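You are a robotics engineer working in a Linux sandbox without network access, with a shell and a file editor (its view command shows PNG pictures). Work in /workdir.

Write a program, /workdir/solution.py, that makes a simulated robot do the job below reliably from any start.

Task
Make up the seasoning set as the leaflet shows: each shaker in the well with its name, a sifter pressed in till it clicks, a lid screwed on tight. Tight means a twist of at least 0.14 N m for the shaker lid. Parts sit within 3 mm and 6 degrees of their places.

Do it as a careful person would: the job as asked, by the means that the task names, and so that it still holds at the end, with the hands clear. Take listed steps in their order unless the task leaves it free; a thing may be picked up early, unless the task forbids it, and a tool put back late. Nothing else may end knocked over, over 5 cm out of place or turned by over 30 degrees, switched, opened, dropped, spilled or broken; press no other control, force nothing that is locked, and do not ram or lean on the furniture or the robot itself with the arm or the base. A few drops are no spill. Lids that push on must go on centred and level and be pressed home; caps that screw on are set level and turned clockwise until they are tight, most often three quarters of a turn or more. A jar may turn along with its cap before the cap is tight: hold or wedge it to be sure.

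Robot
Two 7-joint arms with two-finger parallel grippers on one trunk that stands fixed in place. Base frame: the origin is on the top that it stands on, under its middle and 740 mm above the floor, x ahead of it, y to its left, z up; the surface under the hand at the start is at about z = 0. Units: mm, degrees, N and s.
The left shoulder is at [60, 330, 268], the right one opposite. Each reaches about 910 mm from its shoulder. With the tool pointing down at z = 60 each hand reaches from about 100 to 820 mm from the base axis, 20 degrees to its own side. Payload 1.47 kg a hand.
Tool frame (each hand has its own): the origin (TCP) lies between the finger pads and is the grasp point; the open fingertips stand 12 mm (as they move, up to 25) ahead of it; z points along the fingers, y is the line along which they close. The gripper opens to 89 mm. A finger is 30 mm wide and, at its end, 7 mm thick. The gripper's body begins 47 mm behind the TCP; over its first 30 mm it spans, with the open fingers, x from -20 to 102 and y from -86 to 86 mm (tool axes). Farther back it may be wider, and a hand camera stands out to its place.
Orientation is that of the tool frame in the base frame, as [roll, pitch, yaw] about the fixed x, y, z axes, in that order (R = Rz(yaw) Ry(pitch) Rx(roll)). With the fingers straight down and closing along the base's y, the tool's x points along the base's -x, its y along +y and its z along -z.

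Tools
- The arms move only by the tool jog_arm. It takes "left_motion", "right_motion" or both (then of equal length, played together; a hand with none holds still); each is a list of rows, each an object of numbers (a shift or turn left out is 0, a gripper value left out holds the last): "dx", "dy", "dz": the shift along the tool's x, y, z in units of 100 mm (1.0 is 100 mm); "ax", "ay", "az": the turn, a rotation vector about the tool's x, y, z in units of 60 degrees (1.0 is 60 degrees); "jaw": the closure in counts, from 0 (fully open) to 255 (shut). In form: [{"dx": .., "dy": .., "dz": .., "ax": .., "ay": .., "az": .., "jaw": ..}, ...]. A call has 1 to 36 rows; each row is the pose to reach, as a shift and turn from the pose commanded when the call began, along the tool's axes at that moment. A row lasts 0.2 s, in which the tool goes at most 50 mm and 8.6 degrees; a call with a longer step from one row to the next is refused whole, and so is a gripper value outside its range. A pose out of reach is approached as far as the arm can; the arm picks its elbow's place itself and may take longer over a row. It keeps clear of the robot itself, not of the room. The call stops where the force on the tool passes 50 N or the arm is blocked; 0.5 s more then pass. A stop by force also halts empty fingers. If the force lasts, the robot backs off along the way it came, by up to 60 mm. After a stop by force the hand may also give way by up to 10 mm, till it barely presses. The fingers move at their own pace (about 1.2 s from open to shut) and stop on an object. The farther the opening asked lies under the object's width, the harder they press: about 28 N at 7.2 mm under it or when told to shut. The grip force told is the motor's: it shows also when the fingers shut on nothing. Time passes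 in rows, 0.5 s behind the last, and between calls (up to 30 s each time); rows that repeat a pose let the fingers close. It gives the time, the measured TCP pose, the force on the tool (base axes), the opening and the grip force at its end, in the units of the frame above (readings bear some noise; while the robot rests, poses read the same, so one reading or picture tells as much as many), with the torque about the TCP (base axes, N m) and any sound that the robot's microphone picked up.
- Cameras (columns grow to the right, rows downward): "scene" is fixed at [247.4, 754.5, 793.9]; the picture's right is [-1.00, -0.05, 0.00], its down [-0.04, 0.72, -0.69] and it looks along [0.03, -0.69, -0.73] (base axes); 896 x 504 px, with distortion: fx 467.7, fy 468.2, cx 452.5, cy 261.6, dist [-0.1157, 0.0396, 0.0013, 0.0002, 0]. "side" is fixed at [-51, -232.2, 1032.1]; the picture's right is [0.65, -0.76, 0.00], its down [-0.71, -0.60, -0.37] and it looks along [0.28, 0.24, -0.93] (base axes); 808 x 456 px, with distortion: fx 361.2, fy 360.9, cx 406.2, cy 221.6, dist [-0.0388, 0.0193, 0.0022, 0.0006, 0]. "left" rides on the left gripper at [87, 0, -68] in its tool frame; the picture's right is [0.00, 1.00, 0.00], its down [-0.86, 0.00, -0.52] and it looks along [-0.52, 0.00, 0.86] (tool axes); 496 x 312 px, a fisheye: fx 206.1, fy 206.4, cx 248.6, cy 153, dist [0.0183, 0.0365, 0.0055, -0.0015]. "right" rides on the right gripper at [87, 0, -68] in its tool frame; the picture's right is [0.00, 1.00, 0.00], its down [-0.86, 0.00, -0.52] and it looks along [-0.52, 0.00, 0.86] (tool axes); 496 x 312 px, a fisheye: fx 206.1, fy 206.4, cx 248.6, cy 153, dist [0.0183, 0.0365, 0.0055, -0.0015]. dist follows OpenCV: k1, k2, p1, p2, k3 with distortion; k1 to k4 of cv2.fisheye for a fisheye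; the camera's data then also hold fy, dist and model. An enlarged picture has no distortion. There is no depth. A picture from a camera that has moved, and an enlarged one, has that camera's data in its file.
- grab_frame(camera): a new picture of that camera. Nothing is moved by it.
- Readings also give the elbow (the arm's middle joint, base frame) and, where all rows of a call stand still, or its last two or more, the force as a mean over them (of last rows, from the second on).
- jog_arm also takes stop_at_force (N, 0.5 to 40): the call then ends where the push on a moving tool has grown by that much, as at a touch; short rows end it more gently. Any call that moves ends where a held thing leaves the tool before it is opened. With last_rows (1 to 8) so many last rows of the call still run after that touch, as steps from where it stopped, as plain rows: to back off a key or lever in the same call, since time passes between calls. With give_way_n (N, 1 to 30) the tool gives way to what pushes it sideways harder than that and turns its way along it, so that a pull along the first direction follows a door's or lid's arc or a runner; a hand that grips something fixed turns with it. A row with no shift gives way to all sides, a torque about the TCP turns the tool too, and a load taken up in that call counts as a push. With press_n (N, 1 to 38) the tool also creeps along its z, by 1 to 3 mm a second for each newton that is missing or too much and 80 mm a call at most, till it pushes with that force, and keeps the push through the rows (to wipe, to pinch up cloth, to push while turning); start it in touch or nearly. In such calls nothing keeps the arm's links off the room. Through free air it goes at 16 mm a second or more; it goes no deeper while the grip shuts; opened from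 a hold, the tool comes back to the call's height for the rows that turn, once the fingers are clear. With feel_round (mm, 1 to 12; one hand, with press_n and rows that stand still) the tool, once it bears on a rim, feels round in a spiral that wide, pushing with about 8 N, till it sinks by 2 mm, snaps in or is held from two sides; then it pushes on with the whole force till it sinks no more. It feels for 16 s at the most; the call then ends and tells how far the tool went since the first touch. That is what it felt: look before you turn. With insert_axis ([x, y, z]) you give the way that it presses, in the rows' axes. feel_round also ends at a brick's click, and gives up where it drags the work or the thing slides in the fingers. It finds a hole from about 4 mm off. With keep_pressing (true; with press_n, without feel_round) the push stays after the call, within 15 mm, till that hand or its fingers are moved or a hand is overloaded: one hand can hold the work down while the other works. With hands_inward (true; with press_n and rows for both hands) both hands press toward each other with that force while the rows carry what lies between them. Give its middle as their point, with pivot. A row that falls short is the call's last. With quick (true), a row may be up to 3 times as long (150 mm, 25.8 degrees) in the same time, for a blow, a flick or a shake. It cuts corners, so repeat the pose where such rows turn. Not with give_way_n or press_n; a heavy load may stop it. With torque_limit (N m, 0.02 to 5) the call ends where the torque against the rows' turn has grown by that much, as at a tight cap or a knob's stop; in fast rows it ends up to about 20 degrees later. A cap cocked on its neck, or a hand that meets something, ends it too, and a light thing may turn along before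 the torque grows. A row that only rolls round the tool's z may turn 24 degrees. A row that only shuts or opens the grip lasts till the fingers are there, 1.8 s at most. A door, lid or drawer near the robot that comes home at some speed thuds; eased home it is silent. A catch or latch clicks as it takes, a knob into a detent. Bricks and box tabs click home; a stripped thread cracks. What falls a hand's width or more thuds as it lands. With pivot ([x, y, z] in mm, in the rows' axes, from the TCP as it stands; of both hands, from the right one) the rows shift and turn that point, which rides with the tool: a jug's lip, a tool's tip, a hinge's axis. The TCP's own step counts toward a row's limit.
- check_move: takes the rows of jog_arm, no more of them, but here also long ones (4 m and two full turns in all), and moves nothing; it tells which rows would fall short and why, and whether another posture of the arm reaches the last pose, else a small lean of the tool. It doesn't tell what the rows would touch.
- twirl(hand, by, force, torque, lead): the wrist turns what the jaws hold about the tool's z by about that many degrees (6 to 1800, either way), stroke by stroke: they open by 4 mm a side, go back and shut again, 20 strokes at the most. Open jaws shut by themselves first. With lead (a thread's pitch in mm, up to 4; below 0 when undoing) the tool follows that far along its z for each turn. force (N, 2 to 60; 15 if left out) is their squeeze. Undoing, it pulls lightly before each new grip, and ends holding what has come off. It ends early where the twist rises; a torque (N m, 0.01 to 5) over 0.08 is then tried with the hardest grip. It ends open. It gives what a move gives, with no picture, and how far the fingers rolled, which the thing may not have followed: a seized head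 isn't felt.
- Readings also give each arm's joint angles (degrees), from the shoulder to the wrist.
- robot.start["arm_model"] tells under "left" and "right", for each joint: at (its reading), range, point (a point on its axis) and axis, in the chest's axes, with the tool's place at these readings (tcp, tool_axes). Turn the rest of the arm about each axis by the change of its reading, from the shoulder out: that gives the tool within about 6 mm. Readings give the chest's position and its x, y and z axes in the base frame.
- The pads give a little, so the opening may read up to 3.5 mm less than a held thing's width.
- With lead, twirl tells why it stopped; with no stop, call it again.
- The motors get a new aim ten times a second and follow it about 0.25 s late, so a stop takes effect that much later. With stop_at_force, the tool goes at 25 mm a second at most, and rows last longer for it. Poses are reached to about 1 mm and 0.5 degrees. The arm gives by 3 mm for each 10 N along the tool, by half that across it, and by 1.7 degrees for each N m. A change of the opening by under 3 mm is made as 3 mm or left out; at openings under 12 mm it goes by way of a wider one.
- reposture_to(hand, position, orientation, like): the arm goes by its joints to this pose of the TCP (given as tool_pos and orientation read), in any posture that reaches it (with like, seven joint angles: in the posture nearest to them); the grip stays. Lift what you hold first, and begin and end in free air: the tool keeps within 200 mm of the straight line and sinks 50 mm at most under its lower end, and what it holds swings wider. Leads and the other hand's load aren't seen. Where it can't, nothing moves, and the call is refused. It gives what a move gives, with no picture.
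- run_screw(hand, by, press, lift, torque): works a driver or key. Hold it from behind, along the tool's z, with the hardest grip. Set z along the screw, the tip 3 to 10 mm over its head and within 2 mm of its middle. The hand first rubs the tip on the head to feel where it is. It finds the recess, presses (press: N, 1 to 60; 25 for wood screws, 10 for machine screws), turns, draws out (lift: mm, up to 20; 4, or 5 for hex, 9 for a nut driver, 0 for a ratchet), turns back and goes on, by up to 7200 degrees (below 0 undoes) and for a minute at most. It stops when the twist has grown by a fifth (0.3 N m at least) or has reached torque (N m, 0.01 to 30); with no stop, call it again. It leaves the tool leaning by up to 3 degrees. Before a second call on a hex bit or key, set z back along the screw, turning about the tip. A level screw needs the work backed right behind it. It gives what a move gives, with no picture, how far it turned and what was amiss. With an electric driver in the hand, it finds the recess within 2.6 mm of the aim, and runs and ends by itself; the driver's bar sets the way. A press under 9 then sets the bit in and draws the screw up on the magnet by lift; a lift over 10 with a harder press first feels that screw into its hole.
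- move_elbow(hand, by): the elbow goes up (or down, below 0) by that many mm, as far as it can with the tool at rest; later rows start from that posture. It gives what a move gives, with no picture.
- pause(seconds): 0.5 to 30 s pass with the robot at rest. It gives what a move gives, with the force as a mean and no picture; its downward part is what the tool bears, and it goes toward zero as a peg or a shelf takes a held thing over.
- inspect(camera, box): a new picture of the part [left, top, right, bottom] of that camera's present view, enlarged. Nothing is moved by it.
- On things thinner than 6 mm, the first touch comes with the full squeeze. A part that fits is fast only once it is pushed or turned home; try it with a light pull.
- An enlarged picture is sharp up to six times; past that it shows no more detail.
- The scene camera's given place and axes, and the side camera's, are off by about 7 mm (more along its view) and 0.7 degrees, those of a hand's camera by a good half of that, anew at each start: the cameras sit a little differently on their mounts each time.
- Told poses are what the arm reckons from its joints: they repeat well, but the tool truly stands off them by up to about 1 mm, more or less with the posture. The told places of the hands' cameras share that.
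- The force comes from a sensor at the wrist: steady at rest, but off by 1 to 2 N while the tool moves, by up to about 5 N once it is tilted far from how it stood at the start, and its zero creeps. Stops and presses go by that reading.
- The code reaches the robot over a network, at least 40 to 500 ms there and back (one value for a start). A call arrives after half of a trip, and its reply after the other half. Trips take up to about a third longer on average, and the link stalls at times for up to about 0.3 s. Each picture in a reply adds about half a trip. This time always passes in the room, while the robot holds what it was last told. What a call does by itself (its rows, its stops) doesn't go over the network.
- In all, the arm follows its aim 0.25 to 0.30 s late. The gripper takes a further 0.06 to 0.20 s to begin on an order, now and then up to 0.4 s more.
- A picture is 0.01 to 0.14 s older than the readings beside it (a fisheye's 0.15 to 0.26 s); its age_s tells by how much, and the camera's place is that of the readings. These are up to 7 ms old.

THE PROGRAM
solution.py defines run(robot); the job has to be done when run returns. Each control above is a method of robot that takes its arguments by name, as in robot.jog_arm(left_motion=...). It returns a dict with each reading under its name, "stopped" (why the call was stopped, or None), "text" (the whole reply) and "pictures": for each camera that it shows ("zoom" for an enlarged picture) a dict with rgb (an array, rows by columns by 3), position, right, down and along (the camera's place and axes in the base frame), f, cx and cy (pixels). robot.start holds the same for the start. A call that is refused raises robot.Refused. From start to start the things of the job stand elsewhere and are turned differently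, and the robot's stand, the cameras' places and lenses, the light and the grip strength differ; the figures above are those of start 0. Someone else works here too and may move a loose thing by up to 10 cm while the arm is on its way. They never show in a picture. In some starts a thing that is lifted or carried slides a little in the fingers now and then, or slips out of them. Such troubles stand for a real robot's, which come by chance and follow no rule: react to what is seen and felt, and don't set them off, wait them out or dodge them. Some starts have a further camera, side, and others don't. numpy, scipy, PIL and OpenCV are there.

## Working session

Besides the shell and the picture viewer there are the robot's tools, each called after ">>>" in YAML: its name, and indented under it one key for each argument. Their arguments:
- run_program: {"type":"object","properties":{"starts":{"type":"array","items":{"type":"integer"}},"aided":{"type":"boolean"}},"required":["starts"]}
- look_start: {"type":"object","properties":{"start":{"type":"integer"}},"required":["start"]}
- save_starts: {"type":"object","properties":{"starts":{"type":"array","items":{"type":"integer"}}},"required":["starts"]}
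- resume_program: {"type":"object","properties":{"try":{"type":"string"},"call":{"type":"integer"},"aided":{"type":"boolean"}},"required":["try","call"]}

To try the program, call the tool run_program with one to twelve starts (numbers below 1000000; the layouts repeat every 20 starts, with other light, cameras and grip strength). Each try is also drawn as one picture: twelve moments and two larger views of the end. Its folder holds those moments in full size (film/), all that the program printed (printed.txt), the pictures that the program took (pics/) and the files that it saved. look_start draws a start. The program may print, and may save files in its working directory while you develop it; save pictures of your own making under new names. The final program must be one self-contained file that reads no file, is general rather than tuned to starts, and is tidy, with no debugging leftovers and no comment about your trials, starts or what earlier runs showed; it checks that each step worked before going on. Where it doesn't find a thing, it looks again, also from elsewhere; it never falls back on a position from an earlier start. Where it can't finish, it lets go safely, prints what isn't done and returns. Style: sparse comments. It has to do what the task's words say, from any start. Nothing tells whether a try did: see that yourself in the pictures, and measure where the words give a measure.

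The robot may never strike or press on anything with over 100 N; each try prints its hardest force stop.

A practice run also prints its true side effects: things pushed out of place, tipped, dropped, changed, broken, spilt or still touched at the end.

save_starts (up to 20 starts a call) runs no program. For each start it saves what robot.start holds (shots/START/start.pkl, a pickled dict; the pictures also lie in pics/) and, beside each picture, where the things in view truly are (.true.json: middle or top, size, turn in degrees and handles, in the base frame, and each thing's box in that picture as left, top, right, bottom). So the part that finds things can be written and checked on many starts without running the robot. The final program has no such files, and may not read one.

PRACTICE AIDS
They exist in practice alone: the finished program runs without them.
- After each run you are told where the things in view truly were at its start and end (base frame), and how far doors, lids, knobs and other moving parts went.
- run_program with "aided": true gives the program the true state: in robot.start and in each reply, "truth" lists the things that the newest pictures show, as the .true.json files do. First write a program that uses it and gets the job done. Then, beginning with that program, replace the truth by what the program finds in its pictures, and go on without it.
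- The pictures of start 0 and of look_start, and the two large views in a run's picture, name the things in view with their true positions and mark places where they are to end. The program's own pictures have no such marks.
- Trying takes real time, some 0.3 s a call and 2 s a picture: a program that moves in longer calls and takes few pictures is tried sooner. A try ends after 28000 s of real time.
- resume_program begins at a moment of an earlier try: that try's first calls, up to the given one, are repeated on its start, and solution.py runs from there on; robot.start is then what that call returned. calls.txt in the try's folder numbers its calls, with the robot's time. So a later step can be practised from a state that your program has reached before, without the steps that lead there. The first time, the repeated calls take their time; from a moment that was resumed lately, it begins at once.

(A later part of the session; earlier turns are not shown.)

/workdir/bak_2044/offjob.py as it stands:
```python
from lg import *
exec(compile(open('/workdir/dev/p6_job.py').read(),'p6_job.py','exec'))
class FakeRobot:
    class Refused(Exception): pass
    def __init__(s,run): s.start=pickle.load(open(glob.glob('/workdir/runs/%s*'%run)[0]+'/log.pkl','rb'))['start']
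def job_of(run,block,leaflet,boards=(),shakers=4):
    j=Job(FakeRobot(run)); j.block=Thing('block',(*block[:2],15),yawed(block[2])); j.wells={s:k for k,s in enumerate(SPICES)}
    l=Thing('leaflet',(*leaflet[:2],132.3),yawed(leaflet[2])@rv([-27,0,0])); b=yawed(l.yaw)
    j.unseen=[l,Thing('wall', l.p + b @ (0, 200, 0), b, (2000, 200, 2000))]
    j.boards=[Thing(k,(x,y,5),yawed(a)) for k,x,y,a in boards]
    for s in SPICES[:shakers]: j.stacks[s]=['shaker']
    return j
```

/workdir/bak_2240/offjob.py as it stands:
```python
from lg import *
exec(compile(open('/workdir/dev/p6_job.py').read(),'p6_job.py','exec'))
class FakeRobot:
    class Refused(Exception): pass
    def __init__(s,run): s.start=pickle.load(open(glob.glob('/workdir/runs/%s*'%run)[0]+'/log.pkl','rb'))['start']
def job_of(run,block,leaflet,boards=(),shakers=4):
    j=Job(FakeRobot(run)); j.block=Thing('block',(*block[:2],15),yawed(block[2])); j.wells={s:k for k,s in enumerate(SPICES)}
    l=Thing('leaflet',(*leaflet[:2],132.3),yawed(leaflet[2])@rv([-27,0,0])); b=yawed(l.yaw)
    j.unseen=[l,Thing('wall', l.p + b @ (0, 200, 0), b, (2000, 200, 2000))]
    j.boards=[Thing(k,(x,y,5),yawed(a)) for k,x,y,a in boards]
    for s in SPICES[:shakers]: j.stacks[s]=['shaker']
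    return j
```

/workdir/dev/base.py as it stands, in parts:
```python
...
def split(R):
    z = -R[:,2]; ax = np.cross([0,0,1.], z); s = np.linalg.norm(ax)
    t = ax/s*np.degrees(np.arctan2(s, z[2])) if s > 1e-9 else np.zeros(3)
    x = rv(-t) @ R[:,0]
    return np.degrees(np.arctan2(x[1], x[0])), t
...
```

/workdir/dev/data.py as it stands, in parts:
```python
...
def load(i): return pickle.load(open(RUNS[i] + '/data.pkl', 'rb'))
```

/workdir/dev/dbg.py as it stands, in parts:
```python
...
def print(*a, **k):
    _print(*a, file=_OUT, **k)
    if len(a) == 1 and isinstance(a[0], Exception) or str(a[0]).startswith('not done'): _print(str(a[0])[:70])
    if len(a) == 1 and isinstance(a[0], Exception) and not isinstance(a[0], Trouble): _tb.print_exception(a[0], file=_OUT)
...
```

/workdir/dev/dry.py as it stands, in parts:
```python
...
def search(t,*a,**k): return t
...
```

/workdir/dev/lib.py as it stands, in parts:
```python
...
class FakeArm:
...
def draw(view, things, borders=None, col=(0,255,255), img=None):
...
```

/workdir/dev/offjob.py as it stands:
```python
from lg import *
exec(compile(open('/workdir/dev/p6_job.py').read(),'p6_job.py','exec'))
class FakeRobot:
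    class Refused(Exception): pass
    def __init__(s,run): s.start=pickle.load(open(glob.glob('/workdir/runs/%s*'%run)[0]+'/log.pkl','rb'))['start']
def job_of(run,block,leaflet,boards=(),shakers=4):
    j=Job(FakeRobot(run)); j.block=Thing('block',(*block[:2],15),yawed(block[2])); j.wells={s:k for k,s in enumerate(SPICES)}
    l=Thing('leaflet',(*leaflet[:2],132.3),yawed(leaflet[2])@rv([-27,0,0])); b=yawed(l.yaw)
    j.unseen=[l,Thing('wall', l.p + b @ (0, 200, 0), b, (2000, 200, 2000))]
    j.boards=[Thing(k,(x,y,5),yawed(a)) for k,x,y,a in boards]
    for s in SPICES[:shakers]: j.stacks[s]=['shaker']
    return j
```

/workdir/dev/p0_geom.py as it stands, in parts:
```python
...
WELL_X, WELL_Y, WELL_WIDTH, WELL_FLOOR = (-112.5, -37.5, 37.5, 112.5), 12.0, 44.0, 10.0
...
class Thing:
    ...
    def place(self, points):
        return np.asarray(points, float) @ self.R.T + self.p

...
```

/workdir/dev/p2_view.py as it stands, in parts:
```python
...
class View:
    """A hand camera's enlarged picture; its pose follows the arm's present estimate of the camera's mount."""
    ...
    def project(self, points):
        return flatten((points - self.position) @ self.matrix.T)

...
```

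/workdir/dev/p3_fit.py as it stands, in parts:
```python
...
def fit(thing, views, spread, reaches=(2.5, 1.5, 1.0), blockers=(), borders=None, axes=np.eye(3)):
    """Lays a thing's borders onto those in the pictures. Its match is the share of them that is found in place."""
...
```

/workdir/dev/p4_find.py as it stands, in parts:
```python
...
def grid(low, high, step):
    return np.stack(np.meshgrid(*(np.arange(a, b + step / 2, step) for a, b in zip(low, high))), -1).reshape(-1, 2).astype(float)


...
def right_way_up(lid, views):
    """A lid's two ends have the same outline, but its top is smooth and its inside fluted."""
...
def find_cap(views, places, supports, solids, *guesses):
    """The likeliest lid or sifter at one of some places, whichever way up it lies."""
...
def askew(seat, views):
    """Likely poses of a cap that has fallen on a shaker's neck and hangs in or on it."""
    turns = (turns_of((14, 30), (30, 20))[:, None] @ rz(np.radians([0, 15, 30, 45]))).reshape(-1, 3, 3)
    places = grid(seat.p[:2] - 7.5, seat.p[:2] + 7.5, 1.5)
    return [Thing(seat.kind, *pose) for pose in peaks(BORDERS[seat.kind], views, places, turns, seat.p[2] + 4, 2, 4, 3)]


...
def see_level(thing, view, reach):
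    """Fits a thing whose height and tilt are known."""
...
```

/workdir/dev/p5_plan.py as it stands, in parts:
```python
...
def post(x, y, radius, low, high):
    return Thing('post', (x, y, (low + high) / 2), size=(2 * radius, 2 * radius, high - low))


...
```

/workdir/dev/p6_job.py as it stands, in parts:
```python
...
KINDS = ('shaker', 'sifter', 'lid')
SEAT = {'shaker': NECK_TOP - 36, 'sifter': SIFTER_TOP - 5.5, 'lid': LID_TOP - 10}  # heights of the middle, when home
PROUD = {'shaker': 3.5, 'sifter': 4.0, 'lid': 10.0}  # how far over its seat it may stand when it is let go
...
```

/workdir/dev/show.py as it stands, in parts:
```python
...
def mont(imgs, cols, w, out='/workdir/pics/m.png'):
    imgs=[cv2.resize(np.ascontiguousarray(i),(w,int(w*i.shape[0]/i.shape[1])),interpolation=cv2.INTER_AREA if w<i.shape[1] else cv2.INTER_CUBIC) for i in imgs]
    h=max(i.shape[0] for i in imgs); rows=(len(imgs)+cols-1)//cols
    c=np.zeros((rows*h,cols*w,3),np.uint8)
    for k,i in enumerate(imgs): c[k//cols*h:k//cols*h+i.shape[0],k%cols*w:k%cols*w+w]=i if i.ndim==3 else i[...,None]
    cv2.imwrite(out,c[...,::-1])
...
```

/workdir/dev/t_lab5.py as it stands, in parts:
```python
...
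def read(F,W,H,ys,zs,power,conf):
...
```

>>> run_program:
  starts: [400,403,405,410,414,416]
  aided: true

```text
start 400: the program ran to its end; ended at 2955 s after 1832 calls; force stops 0; side effects: none; picture: runs/034_start400/film.png
truly, at the start (base frame, mm): seasoning block middle [307.0, 78.0, 15.0], turned -95.0 degrees; garlic shaker middle [321.0, 443.0, 46.0], turned -81.0 degrees; paprika shaker middle [258.0, 425.0, 46.0], turned 78.0 degrees; basil shaker middle [447.0, 426.0, 21.0], turned 38.0 degrees; pepper shaker middle [262.0, 288.0, 46.0], turned 1.0 degrees; sifter middle [253.0, -143.0, 16.0], turned 90.0 degrees; sifter middle [126.0, -240.0, 6.0], turned 17.0 degrees; sifter middle [353.0, -119.0, 16.0], turned 60.0 degrees; sifter middle [313.0, -207.0, 16.0], turned 110.0 degrees; shaker lid middle [220.0, -321.0, 16.0], turned -10.0 degrees; shaker lid middle [298.0, -274.0, 20.0], turned 167.0 degrees; shaker lid middle [428.0, -275.0, 20.0], turned 159.0 degrees; shaker lid middle [424.0, -142.0, 20.0], turned -61.0 degrees; seasoning set leaflet middle [562.0, 199.0, 133.0], turned -90.0 degrees; lid board middle [325.0, -215.0, 5.0], turned -90.0 degrees; shaker board middle [310.0, 374.0, 5.0], turned -87.0 degrees
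truly, at the end (base frame, mm): seasoning block middle [307.0, 78.0, 15.0], turned -95.0 degrees; garlic shaker middle [329.0, 189.0, 46.0], turned -95.0 degrees; paprika shaker middle [323.0, 114.0, 46.0], turned 83.0 degrees; basil shaker middle [315.0, 39.0, 46.0], turned 175.0 degrees; pepper shaker middle [309.0, -35.0, 46.0], turned -95.0 degrees; sifter middle [323.0, 114.0, 81.0], turned 175.0 degrees; sifter middle [309.0, -35.0, 81.0], turned -132.0 degrees; sifter middle [329.0, 189.0, 81.0], turned 88.0 degrees; sifter middle [315.0, 39.0, 81.0], turned -155.0 degrees; shaker lid middle [309.0, -35.0, 80.0], turned -23.0 degrees; shaker lid middle [323.0, 114.0, 80.0], turned 107.0 degrees; shaker lid middle [315.0, 39.0, 80.0], turned -80.0 degrees; shaker lid middle [329.0, 189.0, 80.0], turned -11.0 degrees; lid board middle [325.0, -215.0, 5.0], turned -90.0 degrees; shaker board middle [310.0, 374.0, 5.0], turned -87.0 degrees; basil plant middle [625.0, -511.0, 125.0], turned -90.0 degrees
truly, parts that move: door lever turns from 0 (shut) to 40 (open) degrees: -0 at the start, -0 to -0 on the way, -0 at the end
the sifter has slipped out of the fingers
the sifter has slipped out of the fingers
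the sifter has been moved
the sifter has slipped out of the fingers
the sifter has slipped out of the fingers
the sifter has slipped out of the fingers
the sifter has slipped out of the fingers
the lid has slipped out of the fingers
the lid is not where it was thought to be
the lid has slipped out of the fingers
the lid has slipped out of the fingers
the lid is not where it was thought to be
the lid is not where it was thought to be
the lid is not where it was thought to be
the lid is not where it was thought to be
the lid is not where it was thought to be
the lid is not where it was thought to be
the lid is not where it was thought to be
the lid is not where it was thought to be
the lid is not where it was thought to be
the lid is not where it was thought to be
the lid is not where it was thought to be
the lid is not where it was thought to be
the lid is not where it was thought to be
the lid is not where it was thought to be
the lid is not where it was thought to be
the lid is not where it was thought to be
the lid is not where it was thought to be
the lid is not where it was thought to be
the lid is not where it was thought to be
the lid is not where it was thought to be
the sifter is not where it was thought to be
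the lid is not where it was thought to be
the lid is not where it was thought to be
the lid has slipped out of the fingers
the lid is not where it was thought to be
the lid is not where it was thought to be

start 403: the program ran to its end; ended at 4209 s after 2173 calls; force stops 0; side effects: none; picture: runs/034_start403/film.png
truly, at the start (base frame, mm): seasoning block middle [300.0, 103.0, 15.0], turned -84.0 degrees; garlic shaker middle [366.0, 472.0, 46.0], turned -106.0 degrees; paprika shaker middle [274.0, 426.0, 46.0], turned -98.0 degrees; basil shaker middle [347.0, 311.0, 46.0], turned 79.0 degrees; pepper shaker middle [255.0, 356.0, 46.0], turned 1.0 degrees; sifter middle [255.0, -143.0, 16.0], turned 90.0 degrees; sifter middle [254.0, -215.0, 16.0], turned 90.0 degrees; sifter middle [345.0, -126.0, 16.0], turned 1.0 degrees; sifter middle [366.0, -231.0, 16.0], turned -3.0 degrees; shaker lid middle [193.0, -274.0, 10.0], turned -157.0 degrees; shaker lid middle [326.0, -287.0, 20.0], turned 90.0 degrees; shaker lid middle [401.0, -169.0, 20.0], turned -166.0 degrees; shaker lid middle [408.0, -309.0, 20.0], turned 178.0 degrees; seasoning set leaflet middle [568.0, 84.0, 133.0], turned -87.0 degrees; lid board middle [326.0, -215.0, 5.0], turned -90.0 degrees; shaker board middle [320.0, 380.0, 5.0], turned -90.0 degrees
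truly, at the end (base frame, mm): seasoning block middle [300.0, 103.0, 15.0], turned -84.0 degrees; garlic shaker middle [301.0, 216.0, 46.0], turned -84.0 degrees; paprika shaker middle [145.0, -150.0, 21.0], turned 90.0 degrees; basil shaker middle [316.0, 66.0, 46.0], turned 4.0 degrees; pepper shaker middle [323.0, -8.0, 46.0], turned 5.0 degrees; sifter middle [316.0, 66.0, 81.0], turned 93.0 degrees; sifter middle [301.0, 216.0, 81.0], turned 110.0 degrees; sifter middle [169.0, 44.0, 6.0], turned 135.0 degrees; sifter middle [323.0, -8.0, 81.0], turned 134.0 degrees; shaker lid middle [323.0, -8.0, 80.0], turned 28.0 degrees; shaker lid middle [195.0, -66.0, 10.0], turned -156.0 degrees; shaker lid middle [291.0, 222.0, 88.0], turned -25.0 degrees; shaker lid middle [316.0, 66.0, 80.0], turned -90.0 degrees; lid board middle [326.0, -215.0, 5.0], turned -90.0 degrees; basil plant middle [625.0, -511.0, 125.0], turned -90.0 degrees
aprika sifter was not where it had been
the place for the paprika sifter was not where it had been
the place for the paprika sifter was not where it had been
the place for the paprika sifter was not where it had been
the place for the paprika sifter was not where it had been
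the place for the paprika sifter was not where it had been
the place for the paprika sifter was not where it had been
the lid has slipped out of the fingers
the place for the garlic lid was not where it had been
the place for the garlic lid was not where it had been
the place for the garlic lid was not where it had been
the place for the garlic lid was not where it had been
the lid has slipped out of the fingers
the lid has slipped out of the fingers
the lid is not where it was thought to be
the place for the garlic lid was not where it had been
the place for the garlic lid was not where it had been
the place for the garlic lid was not where it had been
the place for the garlic lid was not where it had been
the place for the garlic lid was not where it had been
the place for the garlic lid was not where it had been
the place for the garlic lid was not where it had been
the place for the garlic lid was not where it had been
the left arm finds no way to [ 258. -100.  142.]
the left arm finds no way to [ 249. -129.  220.]
the left arm finds no way to [275. -46. 180.]
the left arm finds no way to [ 206. -186.  169.]
the left arm finds no way to [ 314. -112.  180.]
the left arm finds no way to [ 258. -100.  142.]
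the left arm finds no way to [ 249. -129.  220.]
the left arm finds no way to [275. -46. 180.]
the left arm finds no way to [ 206. -186.  169.]
the left arm finds no way to [ 314. -112.  180.]
the left arm finds no way to [ 258. -100.  142.]
the left arm finds no way to [ 249. -129.  220.]
the left arm finds no way to [275. -46. 180.]
the left arm finds no way to [ 206. -186.  169.]
the left arm finds no way to [ 314. -112.  180.]
the left arm finds no way to [ 258. -100.  142.]
the left arm finds no way to [ 249. -129.  220.]
the left arm finds no way to [275. -46. 180.]
the left arm finds no way to [ 206. -186.  169.]
the left arm finds no way to [ 314. -112.  180.]
the left arm finds no way to [ 258. -100.  142.]
the left arm finds no way to [ 249. -129.  220.]
the left arm finds no way to [275. -46. 180.]
the left arm finds no way to [ 206. -186.  169.]
the left arm finds no way to [330. 560. 300.]
not done: the garlic lid
not done: the paprika sifter
not done: the paprika lid

start 405: the program ran to its end; ended at 1764 s after 1144 calls; force stops 0; side effects: none; picture: runs/034_start405/film.png
truly, at the start (base frame, mm): seasoning block middle [323.0, 193.0, 15.0], turned -92.0 degrees; garlic shaker middle [367.0, 577.0, 46.0], turned 110.0 degrees; paprika shaker middle [284.0, 526.0, 46.0], turned 76.0 degrees; basil shaker middle [363.0, 439.0, 46.0], turned -89.0 degrees; pepper shaker middle [294.0, 460.0, 46.0], turned 118.0 degrees; sifter middle [218.0, 73.0, 6.0], turned -38.0 degrees; sifter middle [114.0, -216.0, 6.0], turned -176.0 degrees; sifter middle [427.0, -169.0, 16.0], turned -169.0 degrees; sifter middle [325.0, -33.0, 16.0], turned -71.0 degrees; shaker lid middle [257.0, -156.0, 20.0], turned -89.0 degrees;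 shaker lid middle [319.0, -218.0, 20.0], turned 161.0 degrees; shaker lid middle [430.0, 0.0, 16.0], turned 170.0 degrees; shaker lid middle [397.0, -115.0, 20.0], turned 90.0 degrees; seasoning set leaflet middle [566.0, 260.0, 133.0], turned -86.0 degrees; lid board middle [325.0, -115.0, 5.0], turned -90.0 degrees; shaker board middle [319.0, 487.0, 5.0], turned -92.0 degrees
truly, at the end (base frame, mm): seasoning block middle [323.0, 193.0, 15.0], turned -92.0 degrees; garlic shaker middle [339.0, 304.0, 46.0], turned -1.0 degrees; paprika shaker middle [337.0, 230.0, 46.0], turned 0.0 degrees; basil shaker middle [334.0, 154.0, 46.0], turned -92.0 degrees; pepper shaker middle [331.0, 80.0, 46.0], turned 177.0 degrees; sifter middle [337.0, 230.0, 81.0], turned 45.0 degrees; sifter middle [331.0, 80.0, 81.0], turned 72.0 degrees; sifter middle [334.0, 154.0, 81.0], turned 74.0 degrees; sifter middle [339.0, 304.0, 81.0], turned 58.0 degrees; shaker lid middle [331.0, 80.0, 80.0], turned 153.0 degrees; shaker lid middle [334.0, 154.0, 80.0], turned 0.0 degrees; shaker lid middle [337.0, 230.0, 80.0], turned 179.0 degrees; shaker lid middle [339.0, 304.0, 80.0], turned -83.0 degrees; shaker board middle [319.0, 487.0, 5.0], turned -92.0 degrees; basil plant middle [625.0, -411.0, 125.0], turned -90.0 degrees; lid board middle [325.0, -115.0, 5.0], turned -90.0 degrees
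the sifter has slipped out of the fingers
the sifter has slipped out of the fingers
the sifter has slipped out of the fingers
the sifter has slipped out of the fingers
the sifter does not sit well in the fingers
the sifter has slipped out of the fingers
the sifter has slipped out of the fingers
the sifter is not where it was thought to be
the lid is not where it was thought to be
the lid is not where it was thought to be
the lid is not where it was thought to be
the sifter is not where it was thought to be
the lid is not where it was thought to be
the lid has slipped out of the fingers
the lid is not where it was thought to be
the lid has slipped out of the fingers
the lid has slipped out of the fingers
the lid has slipped out of the fingers

start 410: the program ran to its end; ended at 2529 s after 1291 calls; force stops 0; side effects: none; picture: runs/034_start410/film.png
truly, at the start (base frame, mm): seasoning block middle [299.0, 193.0, 15.0], turned -85.0 degrees; garlic shaker middle [337.0, 568.0, 46.0], turned -1.0 degrees; paprika shaker middle [274.0, 473.0, 46.0], turned 14.0 degrees; basil shaker middle [391.0, 391.0, 46.0], turned -76.0 degrees; pepper shaker middle [348.0, 502.0, 46.0], turned -68.0 degrees; sifter middle [253.0, -43.0, 16.0], turned 90.0 degrees; sifter middle [253.0, -218.0, 16.0], turned -115.0 degrees; sifter middle [311.0, -50.0, 16.0], turned 155.0 degrees; sifter middle [328.0, -166.0, 16.0], turned 37.0 degrees; shaker lid middle [181.0, -221.0, 10.0], turned -76.0 degrees; shaker lid middle [400.0, -112.0, 20.0], turned 156.0 degrees; shaker lid middle [390.0, -7.0, 20.0], turned 176.0 degrees; shaker lid middle [386.0, -230.0, 19.0], turned -91.0 degrees; seasoning set leaflet middle [571.0, 238.0, 133.0], turned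 -83.0 degrees; lid board middle [325.0, -115.0, 5.0], turned -90.0 degrees; shaker board middle [320.0, 480.0, 5.0], turned -90.0 degrees
truly, at the end (base frame, mm): seasoning block middle [299.0, 193.0, 15.0], turned -85.0 degrees; garlic shaker middle [300.0, 306.0, 46.0], turned -84.0 degrees; paprika shaker middle [308.0, 231.0, 46.0], turned -85.0 degrees; basil shaker middle [315.0, 157.0, 46.0], turned 94.0 degrees; pepper shaker middle [322.0, 82.0, 46.0], turned -83.0 degrees; sifter middle [300.0, 306.0, 81.0], turned -159.0 degrees; sifter middle [322.0, 82.0, 81.0], turned 97.0 degrees; sifter middle [308.0, 231.0, 81.0], turned 6.0 degrees; sifter middle [315.0, 157.0, 81.0], turned 35.0 degrees; shaker lid middle [308.0, 231.0, 80.0], turned 56.0 degrees; shaker lid middle [315.0, 157.0, 80.0], turned 112.0 degrees; shaker lid middle [300.0, 306.0, 80.0], turned 109.0 degrees; shaker lid middle [322.0, 82.0, 80.0], turned -167.0 degrees; shaker board middle [320.0, 480.0, 5.0], turned -90.0 degrees; basil plant middle [625.0, -411.0, 125.0], turned -90.0 degrees; lid board middle [325.0, -115.0, 5.0], turned -90.0 degrees
the sifter has slipped out of the fingers
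the sifter has slipped out of the fingers
the sifter has slipped out of the fingers
the sifter has slipped out of the fingers
the sifter has slipped out of the fingers
the sifter has slipped out of the fingers
the sifter has slipped out of the fingers
the lid has slipped out of the fingers
the lid is not where it was thought to be
the fingers did not get round the lid
the lid has slipped out of the fingers
the lid is not where it was thought to be
the lid has slipped out of the fingers
the lid is not where it was thought to be
the lid has slipped out of the fingers
the lid is not where it was thought to be

start 414: the program ran to its end; ended at 3568 s after 2147 calls; force stops 0; side effects: none; picture: runs/034_start414/film.png
truly, at the start (base frame, mm): seasoning block middle [312.0, 105.0, 15.0], turned -84.0 degrees; garlic shaker middle [388.0, 464.0, 46.0], turned -91.0 degrees; paprika shaker middle [281.0, 423.0, 46.0], turned 113.0 degrees; basil shaker middle [424.0, 389.0, 43.0], turned -44.0 degrees; pepper shaker middle [268.0, 358.0, 46.0], turned -92.0 degrees; sifter middle [253.0, -143.0, 16.0], turned 90.0 degrees; sifter middle [253.0, -215.0, 16.0], turned 90.0 degrees; sifter middle [367.0, -212.0, 16.0], turned -143.0 degrees; sifter middle [289.0, -288.0, 16.0], turned -93.0 degrees; shaker lid middle [228.0, -294.0, 20.0], turned 30.0 degrees; shaker lid middle [434.0, -209.0, 20.0], turned -61.0 degrees; shaker lid middle [313.0, -119.0, 20.0], turned 96.0 degrees; shaker lid middle [420.0, -330.0, 17.0], turned -146.0 degrees; seasoning set leaflet middle [564.0, 96.0, 133.0], turned -89.0 degrees; lid board middle [325.0, -215.0, 5.0], turned -90.0 degrees; shaker board middle [313.0, 405.0, 5.0], turned -88.0 degrees
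truly, at the end (base frame, mm): seasoning block middle [312.0, 105.0, 15.0], turned -84.0 degrees; garlic shaker middle [313.0, 218.0, 46.0], turned 97.0 degrees; paprika shaker middle [320.0, 143.0, 46.0], turned 7.0 degrees; basil shaker middle [328.0, 68.0, 46.0], turned -175.0 degrees; pepper shaker middle [336.0, -6.0, 46.0], turned 6.0 degrees; sifter middle [313.0, 218.0, 81.0], turned -113.0 degrees; sifter middle [328.0, 68.0, 81.0], turned -91.0 degrees; sifter middle [320.0, 143.0, 81.0], turned -24.0 degrees; sifter middle [336.0, -6.0, 81.0], turned 20.0 degrees; shaker lid middle [320.0, 143.0, 80.0], turned -76.0 degrees; shaker lid middle [328.0, 68.0, 80.0], turned -36.0 degrees; shaker lid middle [313.0, 218.0, 80.0], turned 100.0 degrees; shaker lid middle [336.0, -6.0, 80.0], turned 97.0 degrees; lid board middle [325.0, -215.0, 5.0], turned -90.0 degrees; shaker board middle [313.0, 405.0, 5.0], turned -88.0 degrees; basil plant middle [625.0, -511.0, 125.0], turned -90.0 degrees
e lid is not where it was thought to be
the lid is not where it was thought to be
the sifter is not where it was thought to be
the sifter is not where it was thought to be
the sifter is not where it was thought to be
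the place for the paprika sifter was not where it had been
the place for the paprika sifter was not where it had been
the place for the paprika sifter was not where it had been
the place for the paprika sifter was not where it had been
the place for the paprika sifter was not where it had been
the sifter has slipped out of the fingers
the sifter has slipped out of the fingers
the sifter has slipped out of the fingers
the sifter has slipped out of the fingers
the sifter does not sit well in the fingers
the lid is not where it was thought to be
the lid is not where it was thought to be
the sifter is not where it was thought to be
the lid is not where it was thought to be
the lid is not where it was thought to be
the lid is not where it was thought to be
the sifter is not where it was thought to be
the sifter is not where it was thought to be
the lid is not where it was thought to be
the lid is not where it was thought to be
the sifter is not where it was thought to be
the lid is not where it was thought to be
the lid is not where it was thought to be
the lid is not where it was thought to be
the lid is not where it was thought to be
the sifter is not where it was thought to be
the lid is not where it was thought to be
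the sifter is not where it was thought to be
the lid is not where it was thought to be
the sifter is not where it was thought to be
the sifter is not where it was thought to be
the lid is not where it was thought to be
the lid is not where it was thought to be
the lid has slipped out of the fingers
the lid has slipped out of the fingers
the lid is not where it was thought to be
the lid is not where it was thought to be
the lid is not where it was thought to be
the lid is not where it was thought to be
the lid is not where it was thought to be
the lid is not where it was thought to be
the lid has slipped out of the fingers
the lid is not where it was thought to be
the lid is not where it was thought to be
the lid is not where it was thought to be
the lid is not where it was thought to be
the lid is not where it was thought to be
the lid is not where it was thought to be
the lid is not where it was thought to be
the lid has slipped out of the fingers
the lid is not where it was thought to be
the lid is not where it was thought to be

start 416: the program ran to its end; ended at 2696 s after 1847 calls; force stops 0; side effects: none; picture: runs/034_start416/film.png
truly, at the start (base frame, mm): seasoning block middle [314.0, 195.0, 15.0], turned -88.0 degrees; garlic shaker middle [410.0, 399.0, 46.0], turned -35.0 degrees; paprika shaker middle [254.0, 547.0, 46.0], turned -57.0 degrees; basil shaker middle [339.0, 449.0, 46.0], turned -114.0 degrees; pepper shaker middle [274.0, 434.0, 46.0], turned -94.0 degrees; sifter middle [253.0, -43.0, 16.0], turned 90.0 degrees; sifter middle [253.0, -115.0, 16.0], turned 90.0 degrees; sifter middle [391.0, -172.0, 16.0], turned -173.0 degrees; sifter middle [325.0, -115.0, 16.0], turned 90.0 degrees; shaker lid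 middle [205.0, -194.0, 17.0], turned -177.0 degrees; shaker lid middle [281.0, -171.0, 20.0], turned 14.0 degrees; shaker lid middle [390.0, -16.0, 20.0], turned 24.0 degrees; shaker lid middle [322.0, -31.0, 20.0], turned 87.0 degrees; lid board middle [325.0, -115.0, 5.0], turned -90.0 degrees; seasoning set leaflet middle [574.0, 273.0, 133.0], turned -90.0 degrees; shaker board middle [320.0, 480.0, 5.0], turned -90.0 degrees
truly, at the end (base frame, mm): seasoning block middle [314.0, 195.0, 15.0], turned -88.0 degrees; garlic shaker middle [322.0, 308.0, 46.0], turned 2.0 degrees; paprika shaker middle [325.0, 233.0, 46.0], turned 93.0 degrees; basil shaker middle [327.0, 158.0, 46.0], turned -87.0 degrees; pepper shaker middle [331.0, 83.0, 46.0], turned 2.0 degrees; sifter middle [327.0, 158.0, 81.0], turned 78.0 degrees; sifter middle [325.0, 233.0, 81.0], turned -177.0 degrees; sifter middle [331.0, 83.0, 81.0], turned 25.0 degrees; sifter middle [322.0, 308.0, 81.0], turned -103.0 degrees; shaker lid middle [323.0, 198.0, 51.0], turned -177.0 degrees; shaker lid middle [325.0, 233.0, 80.0], turned -179.0 degrees; shaker lid middle [322.0, 308.0, 80.0], turned -179.0 degrees; shaker lid middle [327.0, 158.0, 80.0], turned -156.0 degrees; shaker board middle [320.0, 480.0, 5.0], turned -90.0 degrees; basil plant middle [625.0, -411.0, 125.0], turned -90.0 degrees; lid board middle [325.0, -115.0, 5.0], turned -90.0 degrees
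the sifter has slipped out of the fingers
the sifter has slipped out of the fingers
the sifter has slipped out of the fingers
the sifter has slipped out of the fingers
the sifter has slipped out of the fingers
the sifter has slipped out of the fingers
the fingers did not get round the sifter
the sifter is not where it was thought to be
the sifter has slipped out of the fingers
the sifter has slipped out of the fingers
the lid has slipped out of the fingers
the lid is not where it was thought to be
the lid has slipped out of the fingers
the lid has slipped out of the fingers
the lid has been moved
the lid is not where it was thought to be
the lid is not where it was thought to be
the lid is not where it was thought to be
the lid is not where it was thought to be
the lid is not where it was thought to be
the lid is not where it was thought to be
the lid is not where it was thought to be
the lid is not where it was thought to be
the lid is not where it was thought to be
the lid is not where it was thought to be
the lid is not where it was thought to be
the lid is not where it was thought to be
the lid is not where it was thought to be
the lid is not where it was thought to be
the lid is not where it was thought to be
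the lid is not where it was thought to be
the lid is not where it was thought to be
the lid is not where it was thought to be
the lid is not where it was thought to be
the lid is not where it was thought to be
the lid is not where it was thought to be
the lid is not where it was thought to be
the lid is not where it was thought to be
the lid is not where it was thought to be
the lid is not where it was thought to be
the lid is not where it was thought to be
the lid is not where it was thought to be
the lid is not where it was thought to be
the lid is not where it was thought to be
the lid is not where it was thought to be
the lid has been moved
the right arm finds no way to [494. 133. 154.]
the lid is not where it was thought to be
the lid is not where it was thought to be
the lid is not where it was thought to be
the lid is not where it was thought to be
the lid is not where it was thought to be
not done: the pepper lid
```

```bash
cd /workdir/runs && for r in 034_*; do echo == $r; python3 - $r <<'E'
import re,sys
L=open(sys.argv[1]+'/dbg.txt').read().split('\n')
idx=[i for i,l in enumerate(L) if l.startswith('DROP')]+[len(L)]
for a,b in zip(idx,idx[1:]):
    seq=''
    for l in L[a+1:b]:
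        if ' done:' in l: seq+='D'; break
        m=re.search(r'examine: \w+ (\w+) .*?tilt (\S+).*d=\[(.*?)\] tilt (\S+)',l)
        if m: seq+=' E(%s %.0f/%s d%.0f)'%(m[1][0],float(m[2]),m[4],sum(float(x)**2 for x in m[3].split())**.5)
        elif 'not where it was' in l: seq+='x'
        elif 'seek:' in l: seq+='S' if 'True' in l else 's'
        elif 'take:' in l: seq+='T'
        elif 'put_down:' in l: seq+='P'
        elif 'place for' in l: seq+='!'
        elif 'did not get round' in l: seq+='g'
        elif 'been moved' in l: seq+='m'
    print(re.sub(r'off \[.*?\] high \d+|array|\s\s+',' ',L[a][5:]).replace('  ',' '),seq[:150])
E
done
```

```text
== 034_start400
#348 sifter garlic  -> ( ([-0.5, 0.1, 82. ]), 0)  E(s 0/0 d1)D
#400 sifter paprika  -> ( ([-3.2, 3.3, 87. ]), 48)  E(s 17/48 d3)m E(s 48/48 d1)TP E(s 0/0 d1)T
#462 sifter paprika  -> ( ([-0.2, -0.7, 82. ]), 0)  E(s 0/0 d1)D
#518 sifter basil  -> ( ([-2.5, -0.4, 86. ]), 23)  E(s 23/23 d1)T
#544 sifter basil  -> ( ([-3.6, 0.8, 86. ]), 32)  E(s 32/32 d1)TD
#636 sifter pepper  -> ( ([ 0. , 1.5, 82. ]), 0)  E(s 0/0 d1)D
#688 lid garlic  -> ( ([ 9.7, 66. , 10. ]), 180) xs E(l 180/180 d1)TP E(l 0/0 d1)TD
#793 lid paprika  -> ( ([-3.7, 3.5, 88. ]), 25)  E(l 25/25 d2)TD
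#875 lid basil  -> ( ([ 6.9, 76.1, 80. ]), 0) xsxxSxxxx E(l 90/90 d1)TP E(l 0/0 d1)TD
#1684 lid pepper  -> ( ([ 6.3, 74.9, 80. ]), 0) xsx E(l 180/180 d1)TP E(l 180/180 d1)TP E(l 90/90 d1)TP E(l 0/0 d1)TD
== 034_start403
#309 sifter garlic  -> ( ([-3.5, -2.5, 86. ]), 32)  E(s 32/32 d1)T!!!!!P E(s 0/0 d1)T
#423 sifter paprika  -> ( ([ 2.2, -0.5, 92. ]), 111) xsxSxxxxx E(s 0/0 d1)T!!!!!P E(s 0/0 d1)T
#645 sifter basil  -> ( ([-0.2, -1.5, 82. ]), 0)  E(s 0/0 d1)D
#698 sifter pepper  -> ( ([-0.9, 1. , 82. ]), 0)  E(s 0/0 d2)D
#1716 lid garlic  -> ( ([-10.5, 7. , 88. ]), 36)  E(l 0/0 d1)T!!!!P E(l 0/0 d2)T
#1816 lid basil  -> ( ([-8. , 7.4, 88. ]), 38)  E(l 38/38 d1)TD
#1874 lid pepper  -> ( ([-8.4, 74.1, 80. ]), 0) xs E(l 180/180 d1)TP E(l 0/0 d1)TD
== 034_start405
#280 sifter garlic  -> ( ([ 0.3, -0.9, 82. ]), 0)  E(s 0/0 d1)D
#326 sifter paprika  -> ( ([-1.5, 2.8, 86. ]), 40)  E(s 41/40 d2)TP E(s 0/0 d1)T
#376 sifter paprika  -> ( ([ 3.3, 0.7, 85. ]), 25)  E(s 25/25 d2)TD
#444 sifter basil  -> ( ([-2. , 3.5, 85. ]), 25)  E(s 26/25 d2)TP E(s 0/0 d1)TD
#573 sifter pepper  -> ( ([-6.1, -6. , 88. ]), 180)  E(s 180/180 d1)TP E(s 0/0 d1)T
#640 sifter pepper  -> ( ([ 5.6, -1.5, 87. ]), 40) xsxSxxxSx E(s 40/40 d1)TD
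#892 lid garlic  -> ( ([-137.8, 2.9, 10. ]), 0) xs E(l 0/0 d1)TD
#978 lid paprika  -> ( ([-5.2, 4.4, 88. ]), 36)  E(l 37/36 d2)TD
#1045 lid basil  -> ( ([ 7.6, 2.2, 88. ]), 37)  E(l 37/37 d2)TD
#1109 lid pepper  -> ( ([10.4, -0.9, 88. ]), 36)  E(l 36/36 d1)TD
== 034_start410
#333 sifter garlic  -> ( ([ 2.9, -3. , 86. ]), 26)  E(s 26/26 d1)TP E(s 0/0 d1)T
#389 sifter garlic  -> ( ([-3.1, -1.1, 86. ]), 30)  E(s 30/30 d1)TD
#450 sifter paprika  -> ( ([ 0.8, 0.2, 82. ]), 0)  E(s 0/0 d2)D
#504 sifter basil  -> ( ([ 2.6, -3.4, 86. ]), 29)  E(s 29/29 d1)T
#539 sifter basil  -> ( ([ 2.2, -1. , 85. ]), 20)  E(s 19/20 d1)TD
#613 sifter pepper  -> ( ([-5.5, -5.7, 88. ]), 180)  E(s 180/180 d1)TP E(s 0/0 d1)T
#673 sifter pepper  -> ( ([-1.6, -1.8, 85. ]), 21)  E(s 20/21 d1)TD
#737 lid garlic  -> ( ([-104.4, -13.4, 10. ]), 0) xs E(l 0/0 d1)g E(l 0/0 d1)TD
#864 lid paprika  -> ( ([-7. , 75.8, 80. ]), 0) xs E(l 180/180 d1)TP E(l 180/180 d1)TP E(l 0/0 d1)TP E(l 0/0 d1)TD
#1010 lid basil  -> ( ([-6.7, 73.1, 80. ]), 0) xs E(l 180/180 d1)TP E(l 89/90 d2)TP E(l 0/0 d0)TD
#1183 lid pepper  -> ( ([-6.4, 75.7, 80. ]), 0) xs E(l 180/180 d1)TP E(l 90/90 d1)TP E(l 0/0 d1)TD
== 034_start414
#277 sifter garlic  -> ( ([-0.2, -0.6, 82. ]), 0)  E(s 0/0 d1)D
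#330 sifter paprika  -> ( ([-3.5, 4.2, 86. ]), 25) xsxxSxxxxxx E(s 0/0 d2)T!!!!!P E(s 0/0 d2)T
#586 sifter basil  -> ( ([ 2.4, 0.7, 86. ]), 31)  E(s 31/31 d2)T
#612 sifter basil  -> ( ([-1.3, -0.9, 82. ]), 0)  E(s 0/0 d1)D
#668 sifter pepper  -> ( ([ 1.9, 2.9, 86. ]), 30)  E(s 30/30 d1)T
#700 sifter pepper  -> ( ([ 1.4, -3.8, 86. ]), 22)  E(s 23/22 d2)TP E(s 0/0 d0)TD
#1512 lid garlic  -> ( ([ 0.2, -1.2, 86. ]), 0)  E(l 0/0 d1)TD
#1561 lid paprika  -> ( ([ -6.4, -12.9, 88. ]), 38) xsxxxSxx E(l 38/38 d1)TD
#1766 lid basil  -> ( ([ 8.6, 42.1, 79. ]), 125) xsxxxSxxx E(l 0/0 d2)TD
#2064 lid pepper  -> ( ([-10., 75., 80.]), 0) xsx E(l 90/90 d3)TP E(l 0/0 d2)TD
== 034_start416
#263 sifter garlic  -> ( ([10.9, -2. , 88. ]), 0)  E(s 0/0 d1)T
#287 sifter garlic  -> ( ([ 0.8, 1.2, 82. ]), 0)  E(s 0/0 d1)D
#341 sifter paprika  -> ( ([ 9.5, 0.2, 88. ]), 0)  E(s 0/0 d2)T
#365 sifter paprika  -> ( ([ 0.6, 1.2, 82. ]), 0)  E(s 0/0 d2)D
#413 sifter basil  -> ( ([ 1.7, 1.9, 85. ]), 14)  E(s 15/14 d1)T
#436 sifter basil  -> ( ([-3.5, 15.9, 88. ]), 0)  E(s 0/0 d2)TD
#531 sifter pepper  -> ( ([ 0.5, 1.2, 85. ]), 24)  E(s 25/25 d2)T
#566 sifter pepper  -> ( ([ 1.1, 0.4, 82. ]), 0)  E(s 0/0 d2)D
#614 lid garlic  -> ( ([44.2, 64.3, 16. ]), 161) xs E(l 160/161 d1)TP E(l 0/0 d2)TD
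#718 lid paprika  -> ( ([ 1.4, 1.3, 86. ]), 0)  E(l 0/0 d2)TD
#785 lid basil  -> ( ([-3.4, 41.1, 51. ]), 90)  E(l 144/90 d50)mxsxxxSxxxxx E(l 90/90 d3)TP E(l 0/0 d2)TD
```

```bash
cd /workdir/dev && cat > t_ck2.py <<'E'
# dataset of close looks at seats
from offjob import *
import gc,os
OUT=[]
for r in sorted(glob.glob('/workdir/runs/034_*')):
    run=os.path.basename(r); L=None; gc.collect(); d=pickle.load(open(r+'/log.pkl','rb')); L=d['log']; S=d['states']
    for s,nxt in zip(S,S[1:]):
        if s['kind']=='shaker': continue
        P=[(k,L[k]) for k in range(s['k'],nxt['k']) if L[k]['picture'] is not None and 'examine' in L[k]['where']]
        if len(P)!=2: continue
        block=Thing(*s['block']); V=[View(e['picture'],FakeArm(e['side']),e['width']) for k,e in P]
        for spice,st in s['stacks'].items():
            if len(st)!=KINDS.index(s['kind']): continue
            seat=block.place([WELL_X[s['wells'][spice]],WELL_Y,SEAT[s['kind']]+PROUD[s['kind']]/2-15])
            if max(np.abs(v.project(seat)-248).max() for v in V)<30:
                th=[t for t in P[0][1]['truth'] if t['name'].endswith({'lid':'shaker lid'}.get(s['kind'],s['kind'])) and np.linalg.norm(t['centre']-seat)<25]
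                OUT.append(dict(run=run,k=P[0][0],kind=s['kind'],spice=spice,seat=seat,R=block.R,truth=th[0] if th else None,views=[(e['picture'],e['side'],e['mount'],e['width']) for k,e in P]))
    del d
pickle.dump(OUT,open('necks.pkl','wb')); print(len(OUT),sum(o['truth'] is not None for o in OUT))
E
python3 t_ck2.py; cat > t_ck3.py <<'E'
from offjob import *
import lib
D=pickle.load(open('necks.pkl','rb'))
def views(o):
    V=[]
    for p,side,m,w in o['views']:
        a=FakeArm(side); a.mount=m; V.append(View(p,a,w))
    return V
def look(o,askew):
    V=views(o); part=Thing(o['kind'],o['seat'],o['R'],name='seat')
    if (level:=see_level(part,V[0],6)).match>0.6: c=Thing(part.kind,level.p,level.R); c.score=9
    else:
        c=find_cap(V,grid(part.p[:2]-18,part.p[:2]+18,3),[post(*part.p[:2],60,-10,part.p[2]-part.half[2])],[],part,*askew(part,V))
        s=c.score; c=right_way_up(c,V) if c.kind=='lid' else c; c.score=s
    return fit(c,V,(2,2,2,4,4,4),(1.5,1)),V
def judge(askew,sel=None,show=False):
    good=bad=missed=0; ims=[]; t0=time.time(); neg=[];pos=[]
    for o in D:
        if sel and not sel(o): continue
        c,V=look(o,askew); t=o['truth']; ok=c.score>0.7 and c.match>=0.4
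        right=t and c.kind==o['kind'] and np.linalg.norm(c.p-t['centre'])<4 and abs(c.tilt-t['tilt'])<8
        (pos if right else neg).append(round(float(c.score),2))
        if ok and right or not ok and not t: good+=1; continue
        bad+=bool(ok); missed+=not ok
        print('  ',o['run'],o['k'],o['kind'],t and (t['centre']-o['seat'],t['tilt']),'got',c.kind,c.p-o['seat'],'%.0f s%.2f m%.2f'%(c.tilt,c.score,c.match),flush=True); ims+=[draw(v,[c]) for v in V]
    print('good',good,'wrong',bad,'missed',missed,'t %.0f'%(time.time()-t0),'pos',sorted(pos)[:8],'neg',sorted(neg)[-8:])
    if show and ims: mont(ims[:30],6,210)
if __name__=='__main__': judge(askew,show=True)
E
python3 t_ck3.py
```

```text
103 63
   034_start400 402 sifter (array([-3.03,  3.15,  4.5 ]), 48) got sifter [-1.27  0.41  5.02] 17 s0.79 m0.58
   034_start400 877 lid None got sifter [-0.41 -2.07 -3.85] 1 s1.32 m0.89
   034_start400 1102 lid None got sifter [-1.65 -1.41 -3.8 ] 0 s1.40 m0.95
   034_start400 1181 lid None got sifter [-0.37  0.59 -3.61] 1 s0.73 m0.86
   034_start400 1235 lid None got sifter [-1.34 -1.2  -3.53] 1 s1.35 m0.91
   034_start400 1391 lid None got sifter [-1.04 -1.11 -3.45] 1 s1.31 m0.89
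   034_start400 1559 lid None got sifter [-1.23 -1.38 -3.31] 1 s1.40 m0.94
   034_start400 1687 lid None got sifter [-1.38 -1.35 -4.07] 1 s1.35 m0.91
   034_start403 426 sifter (array([ 3. , -0.4,  9.5]), 111) got lid [-1.44  6.57  3.77] 171 s0.47 m0.35
   034_start403 517 sifter (array([ 3. , -0.4,  9.5]), 111) got lid [ 6.48  7.2  10.76] 154 s0.51 m0.36
   034_start403 1052 sifter (array([ 4.25, -1.1 ,  5.5 ]), 180) got sifter [12.07  2.4   5.63] 4 s0.67 m0.50
   034_start403 1120 sifter (array([ 4.25, -1.1 ,  5.5 ]), 180) got sifter [ 9.96 -0.04  3.55] 157 s0.49 m0.33
   034_start403 1181 sifter (array([ 4.25, -1.1 ,  5.5 ]), 180) got sifter [ 7.41  4.89 -3.37] 177 s0.85 m0.53
   034_start403 1287 sifter (array([ 4.25, -1.1 ,  5.5 ]), 180) got sifter [ 7.45  4.84 -3.39] 177 s0.86 m0.54
   034_start403 1393 sifter (array([ 4.25, -1.1 ,  5.5 ]), 180) got sifter [ 7.35  4.9  -3.56] 177 s0.84 m0.54
   034_start403 1878 lid None got sifter [ 0.65  1.26 -3.88] 0 s1.35 m0.90
   034_start405 643 sifter (array([ 5.98, -1.85,  4.5 ]), 40) got lid [16.91 -6.37  9.7 ] 155 s0.59 m0.37
   034_start405 735 sifter (array([ 5.98, -1.85,  4.5 ]), 40) got sifter [ 4.53 -1.99  3.23] 28 s0.59 m0.43
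   034_start410 739 lid None got sifter [-0.1  -0.19 -3.33] 1 s1.11 m0.89
   034_start410 1020 lid None got sifter [ 0.64 -0.26 -3.33] 0 s1.37 m0.91
   034_start410 1185 lid None got sifter [ 0.95 -0.2  -3.41] 1 s0.96 m0.88
   034_start414 340 sifter (array([-1.41,  1.84,  3.5 ]), 25) got sifter [-0.83 -1.06 11.49] 29 s0.68 m0.43
   034_start414 452 sifter (array([-1.41,  1.84,  3.5 ]), 25) got lid [16.33 13.83 18.96] 136 s0.64 m0.37
   034_start414 866 sifter (array([-2.19,  2.06,  3.5 ]), 25) got lid [21.28 14.56 18.97] 127 s0.49 m0.33
   034_start414 962 sifter (array([-2.19,  2.06,  3.5 ]), 25) got sifter [-4.18 -0.71 11.55] 27 s0.68 m0.44
   034_start414 1022 sifter (array([-2.19,  2.06,  3.5 ]), 25) got lid [16.26 -4.95 11.86] 134 s0.50 m0.36
   034_start414 1109 sifter (array([-2.19,  2.06,  3.5 ]), 25) got sifter [-4.03 -0.76 11.72] 28 s0.65 m0.42
   034_start414 1201 sifter (array([-2.19,  2.06,  3.5 ]), 25) got sifter [-1.71 -0.11 10.88] 32 s0.62 m0.41
   034_start414 1271 sifter (array([-2.19,  2.06,  3.5 ]), 25) got sifter [ 1.28 10.24  5.44] 22 s0.62 m0.46
   034_start414 1348 sifter (array([-2.19,  2.06,  3.5 ]), 25) got sifter [-1.53 -0.64 11.27] 29 s0.64 m0.39
   034_start414 1563 lid (array([ -6.19, -11.94,   3.  ]), 38) got lid [ -6.   -11.16   3.12] 38 s0.62 m0.83
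   034_start414 1768 lid None got sifter [ 1.44 -1.82 -3.78] 1 s1.27 m0.85
   034_start414 1860 lid None got sifter [ 1.36 -2.25 -4.  ] 1 s1.29 m0.87
   034_start414 1866 lid None got sifter [ 0.85 -2.01 -3.69] 1 s1.30 m0.87
   034_start414 2067 lid None got sifter [ 0.94 -1.85 -3.5 ] 1 s1.31 m0.87
   034_start416 787 lid None got lid [13.3  17.78  7.18] 144 s0.71 m0.47
   034_start416 914 lid None got sifter [ 0.5   0.55 -3.13] 1 s1.27 m0.81
   034_start416 920 lid None got sifter [ 0.4   0.08 -3.1 ] 1 s1.23 m0.79
   034_start416 1421 lid None got sifter [ 1.62  2.42 -4.15] 1 s1.32 m0.89
good 64 wrong 23 missed 16 t 128 pos [0.62, 0.8, 0.82, 0.83, 0.87, 0.9, 0.91, 0.98] neg [1.32, 1.32, 1.35, 1.35, 1.35, 1.37, 1.4, 1.4]
```

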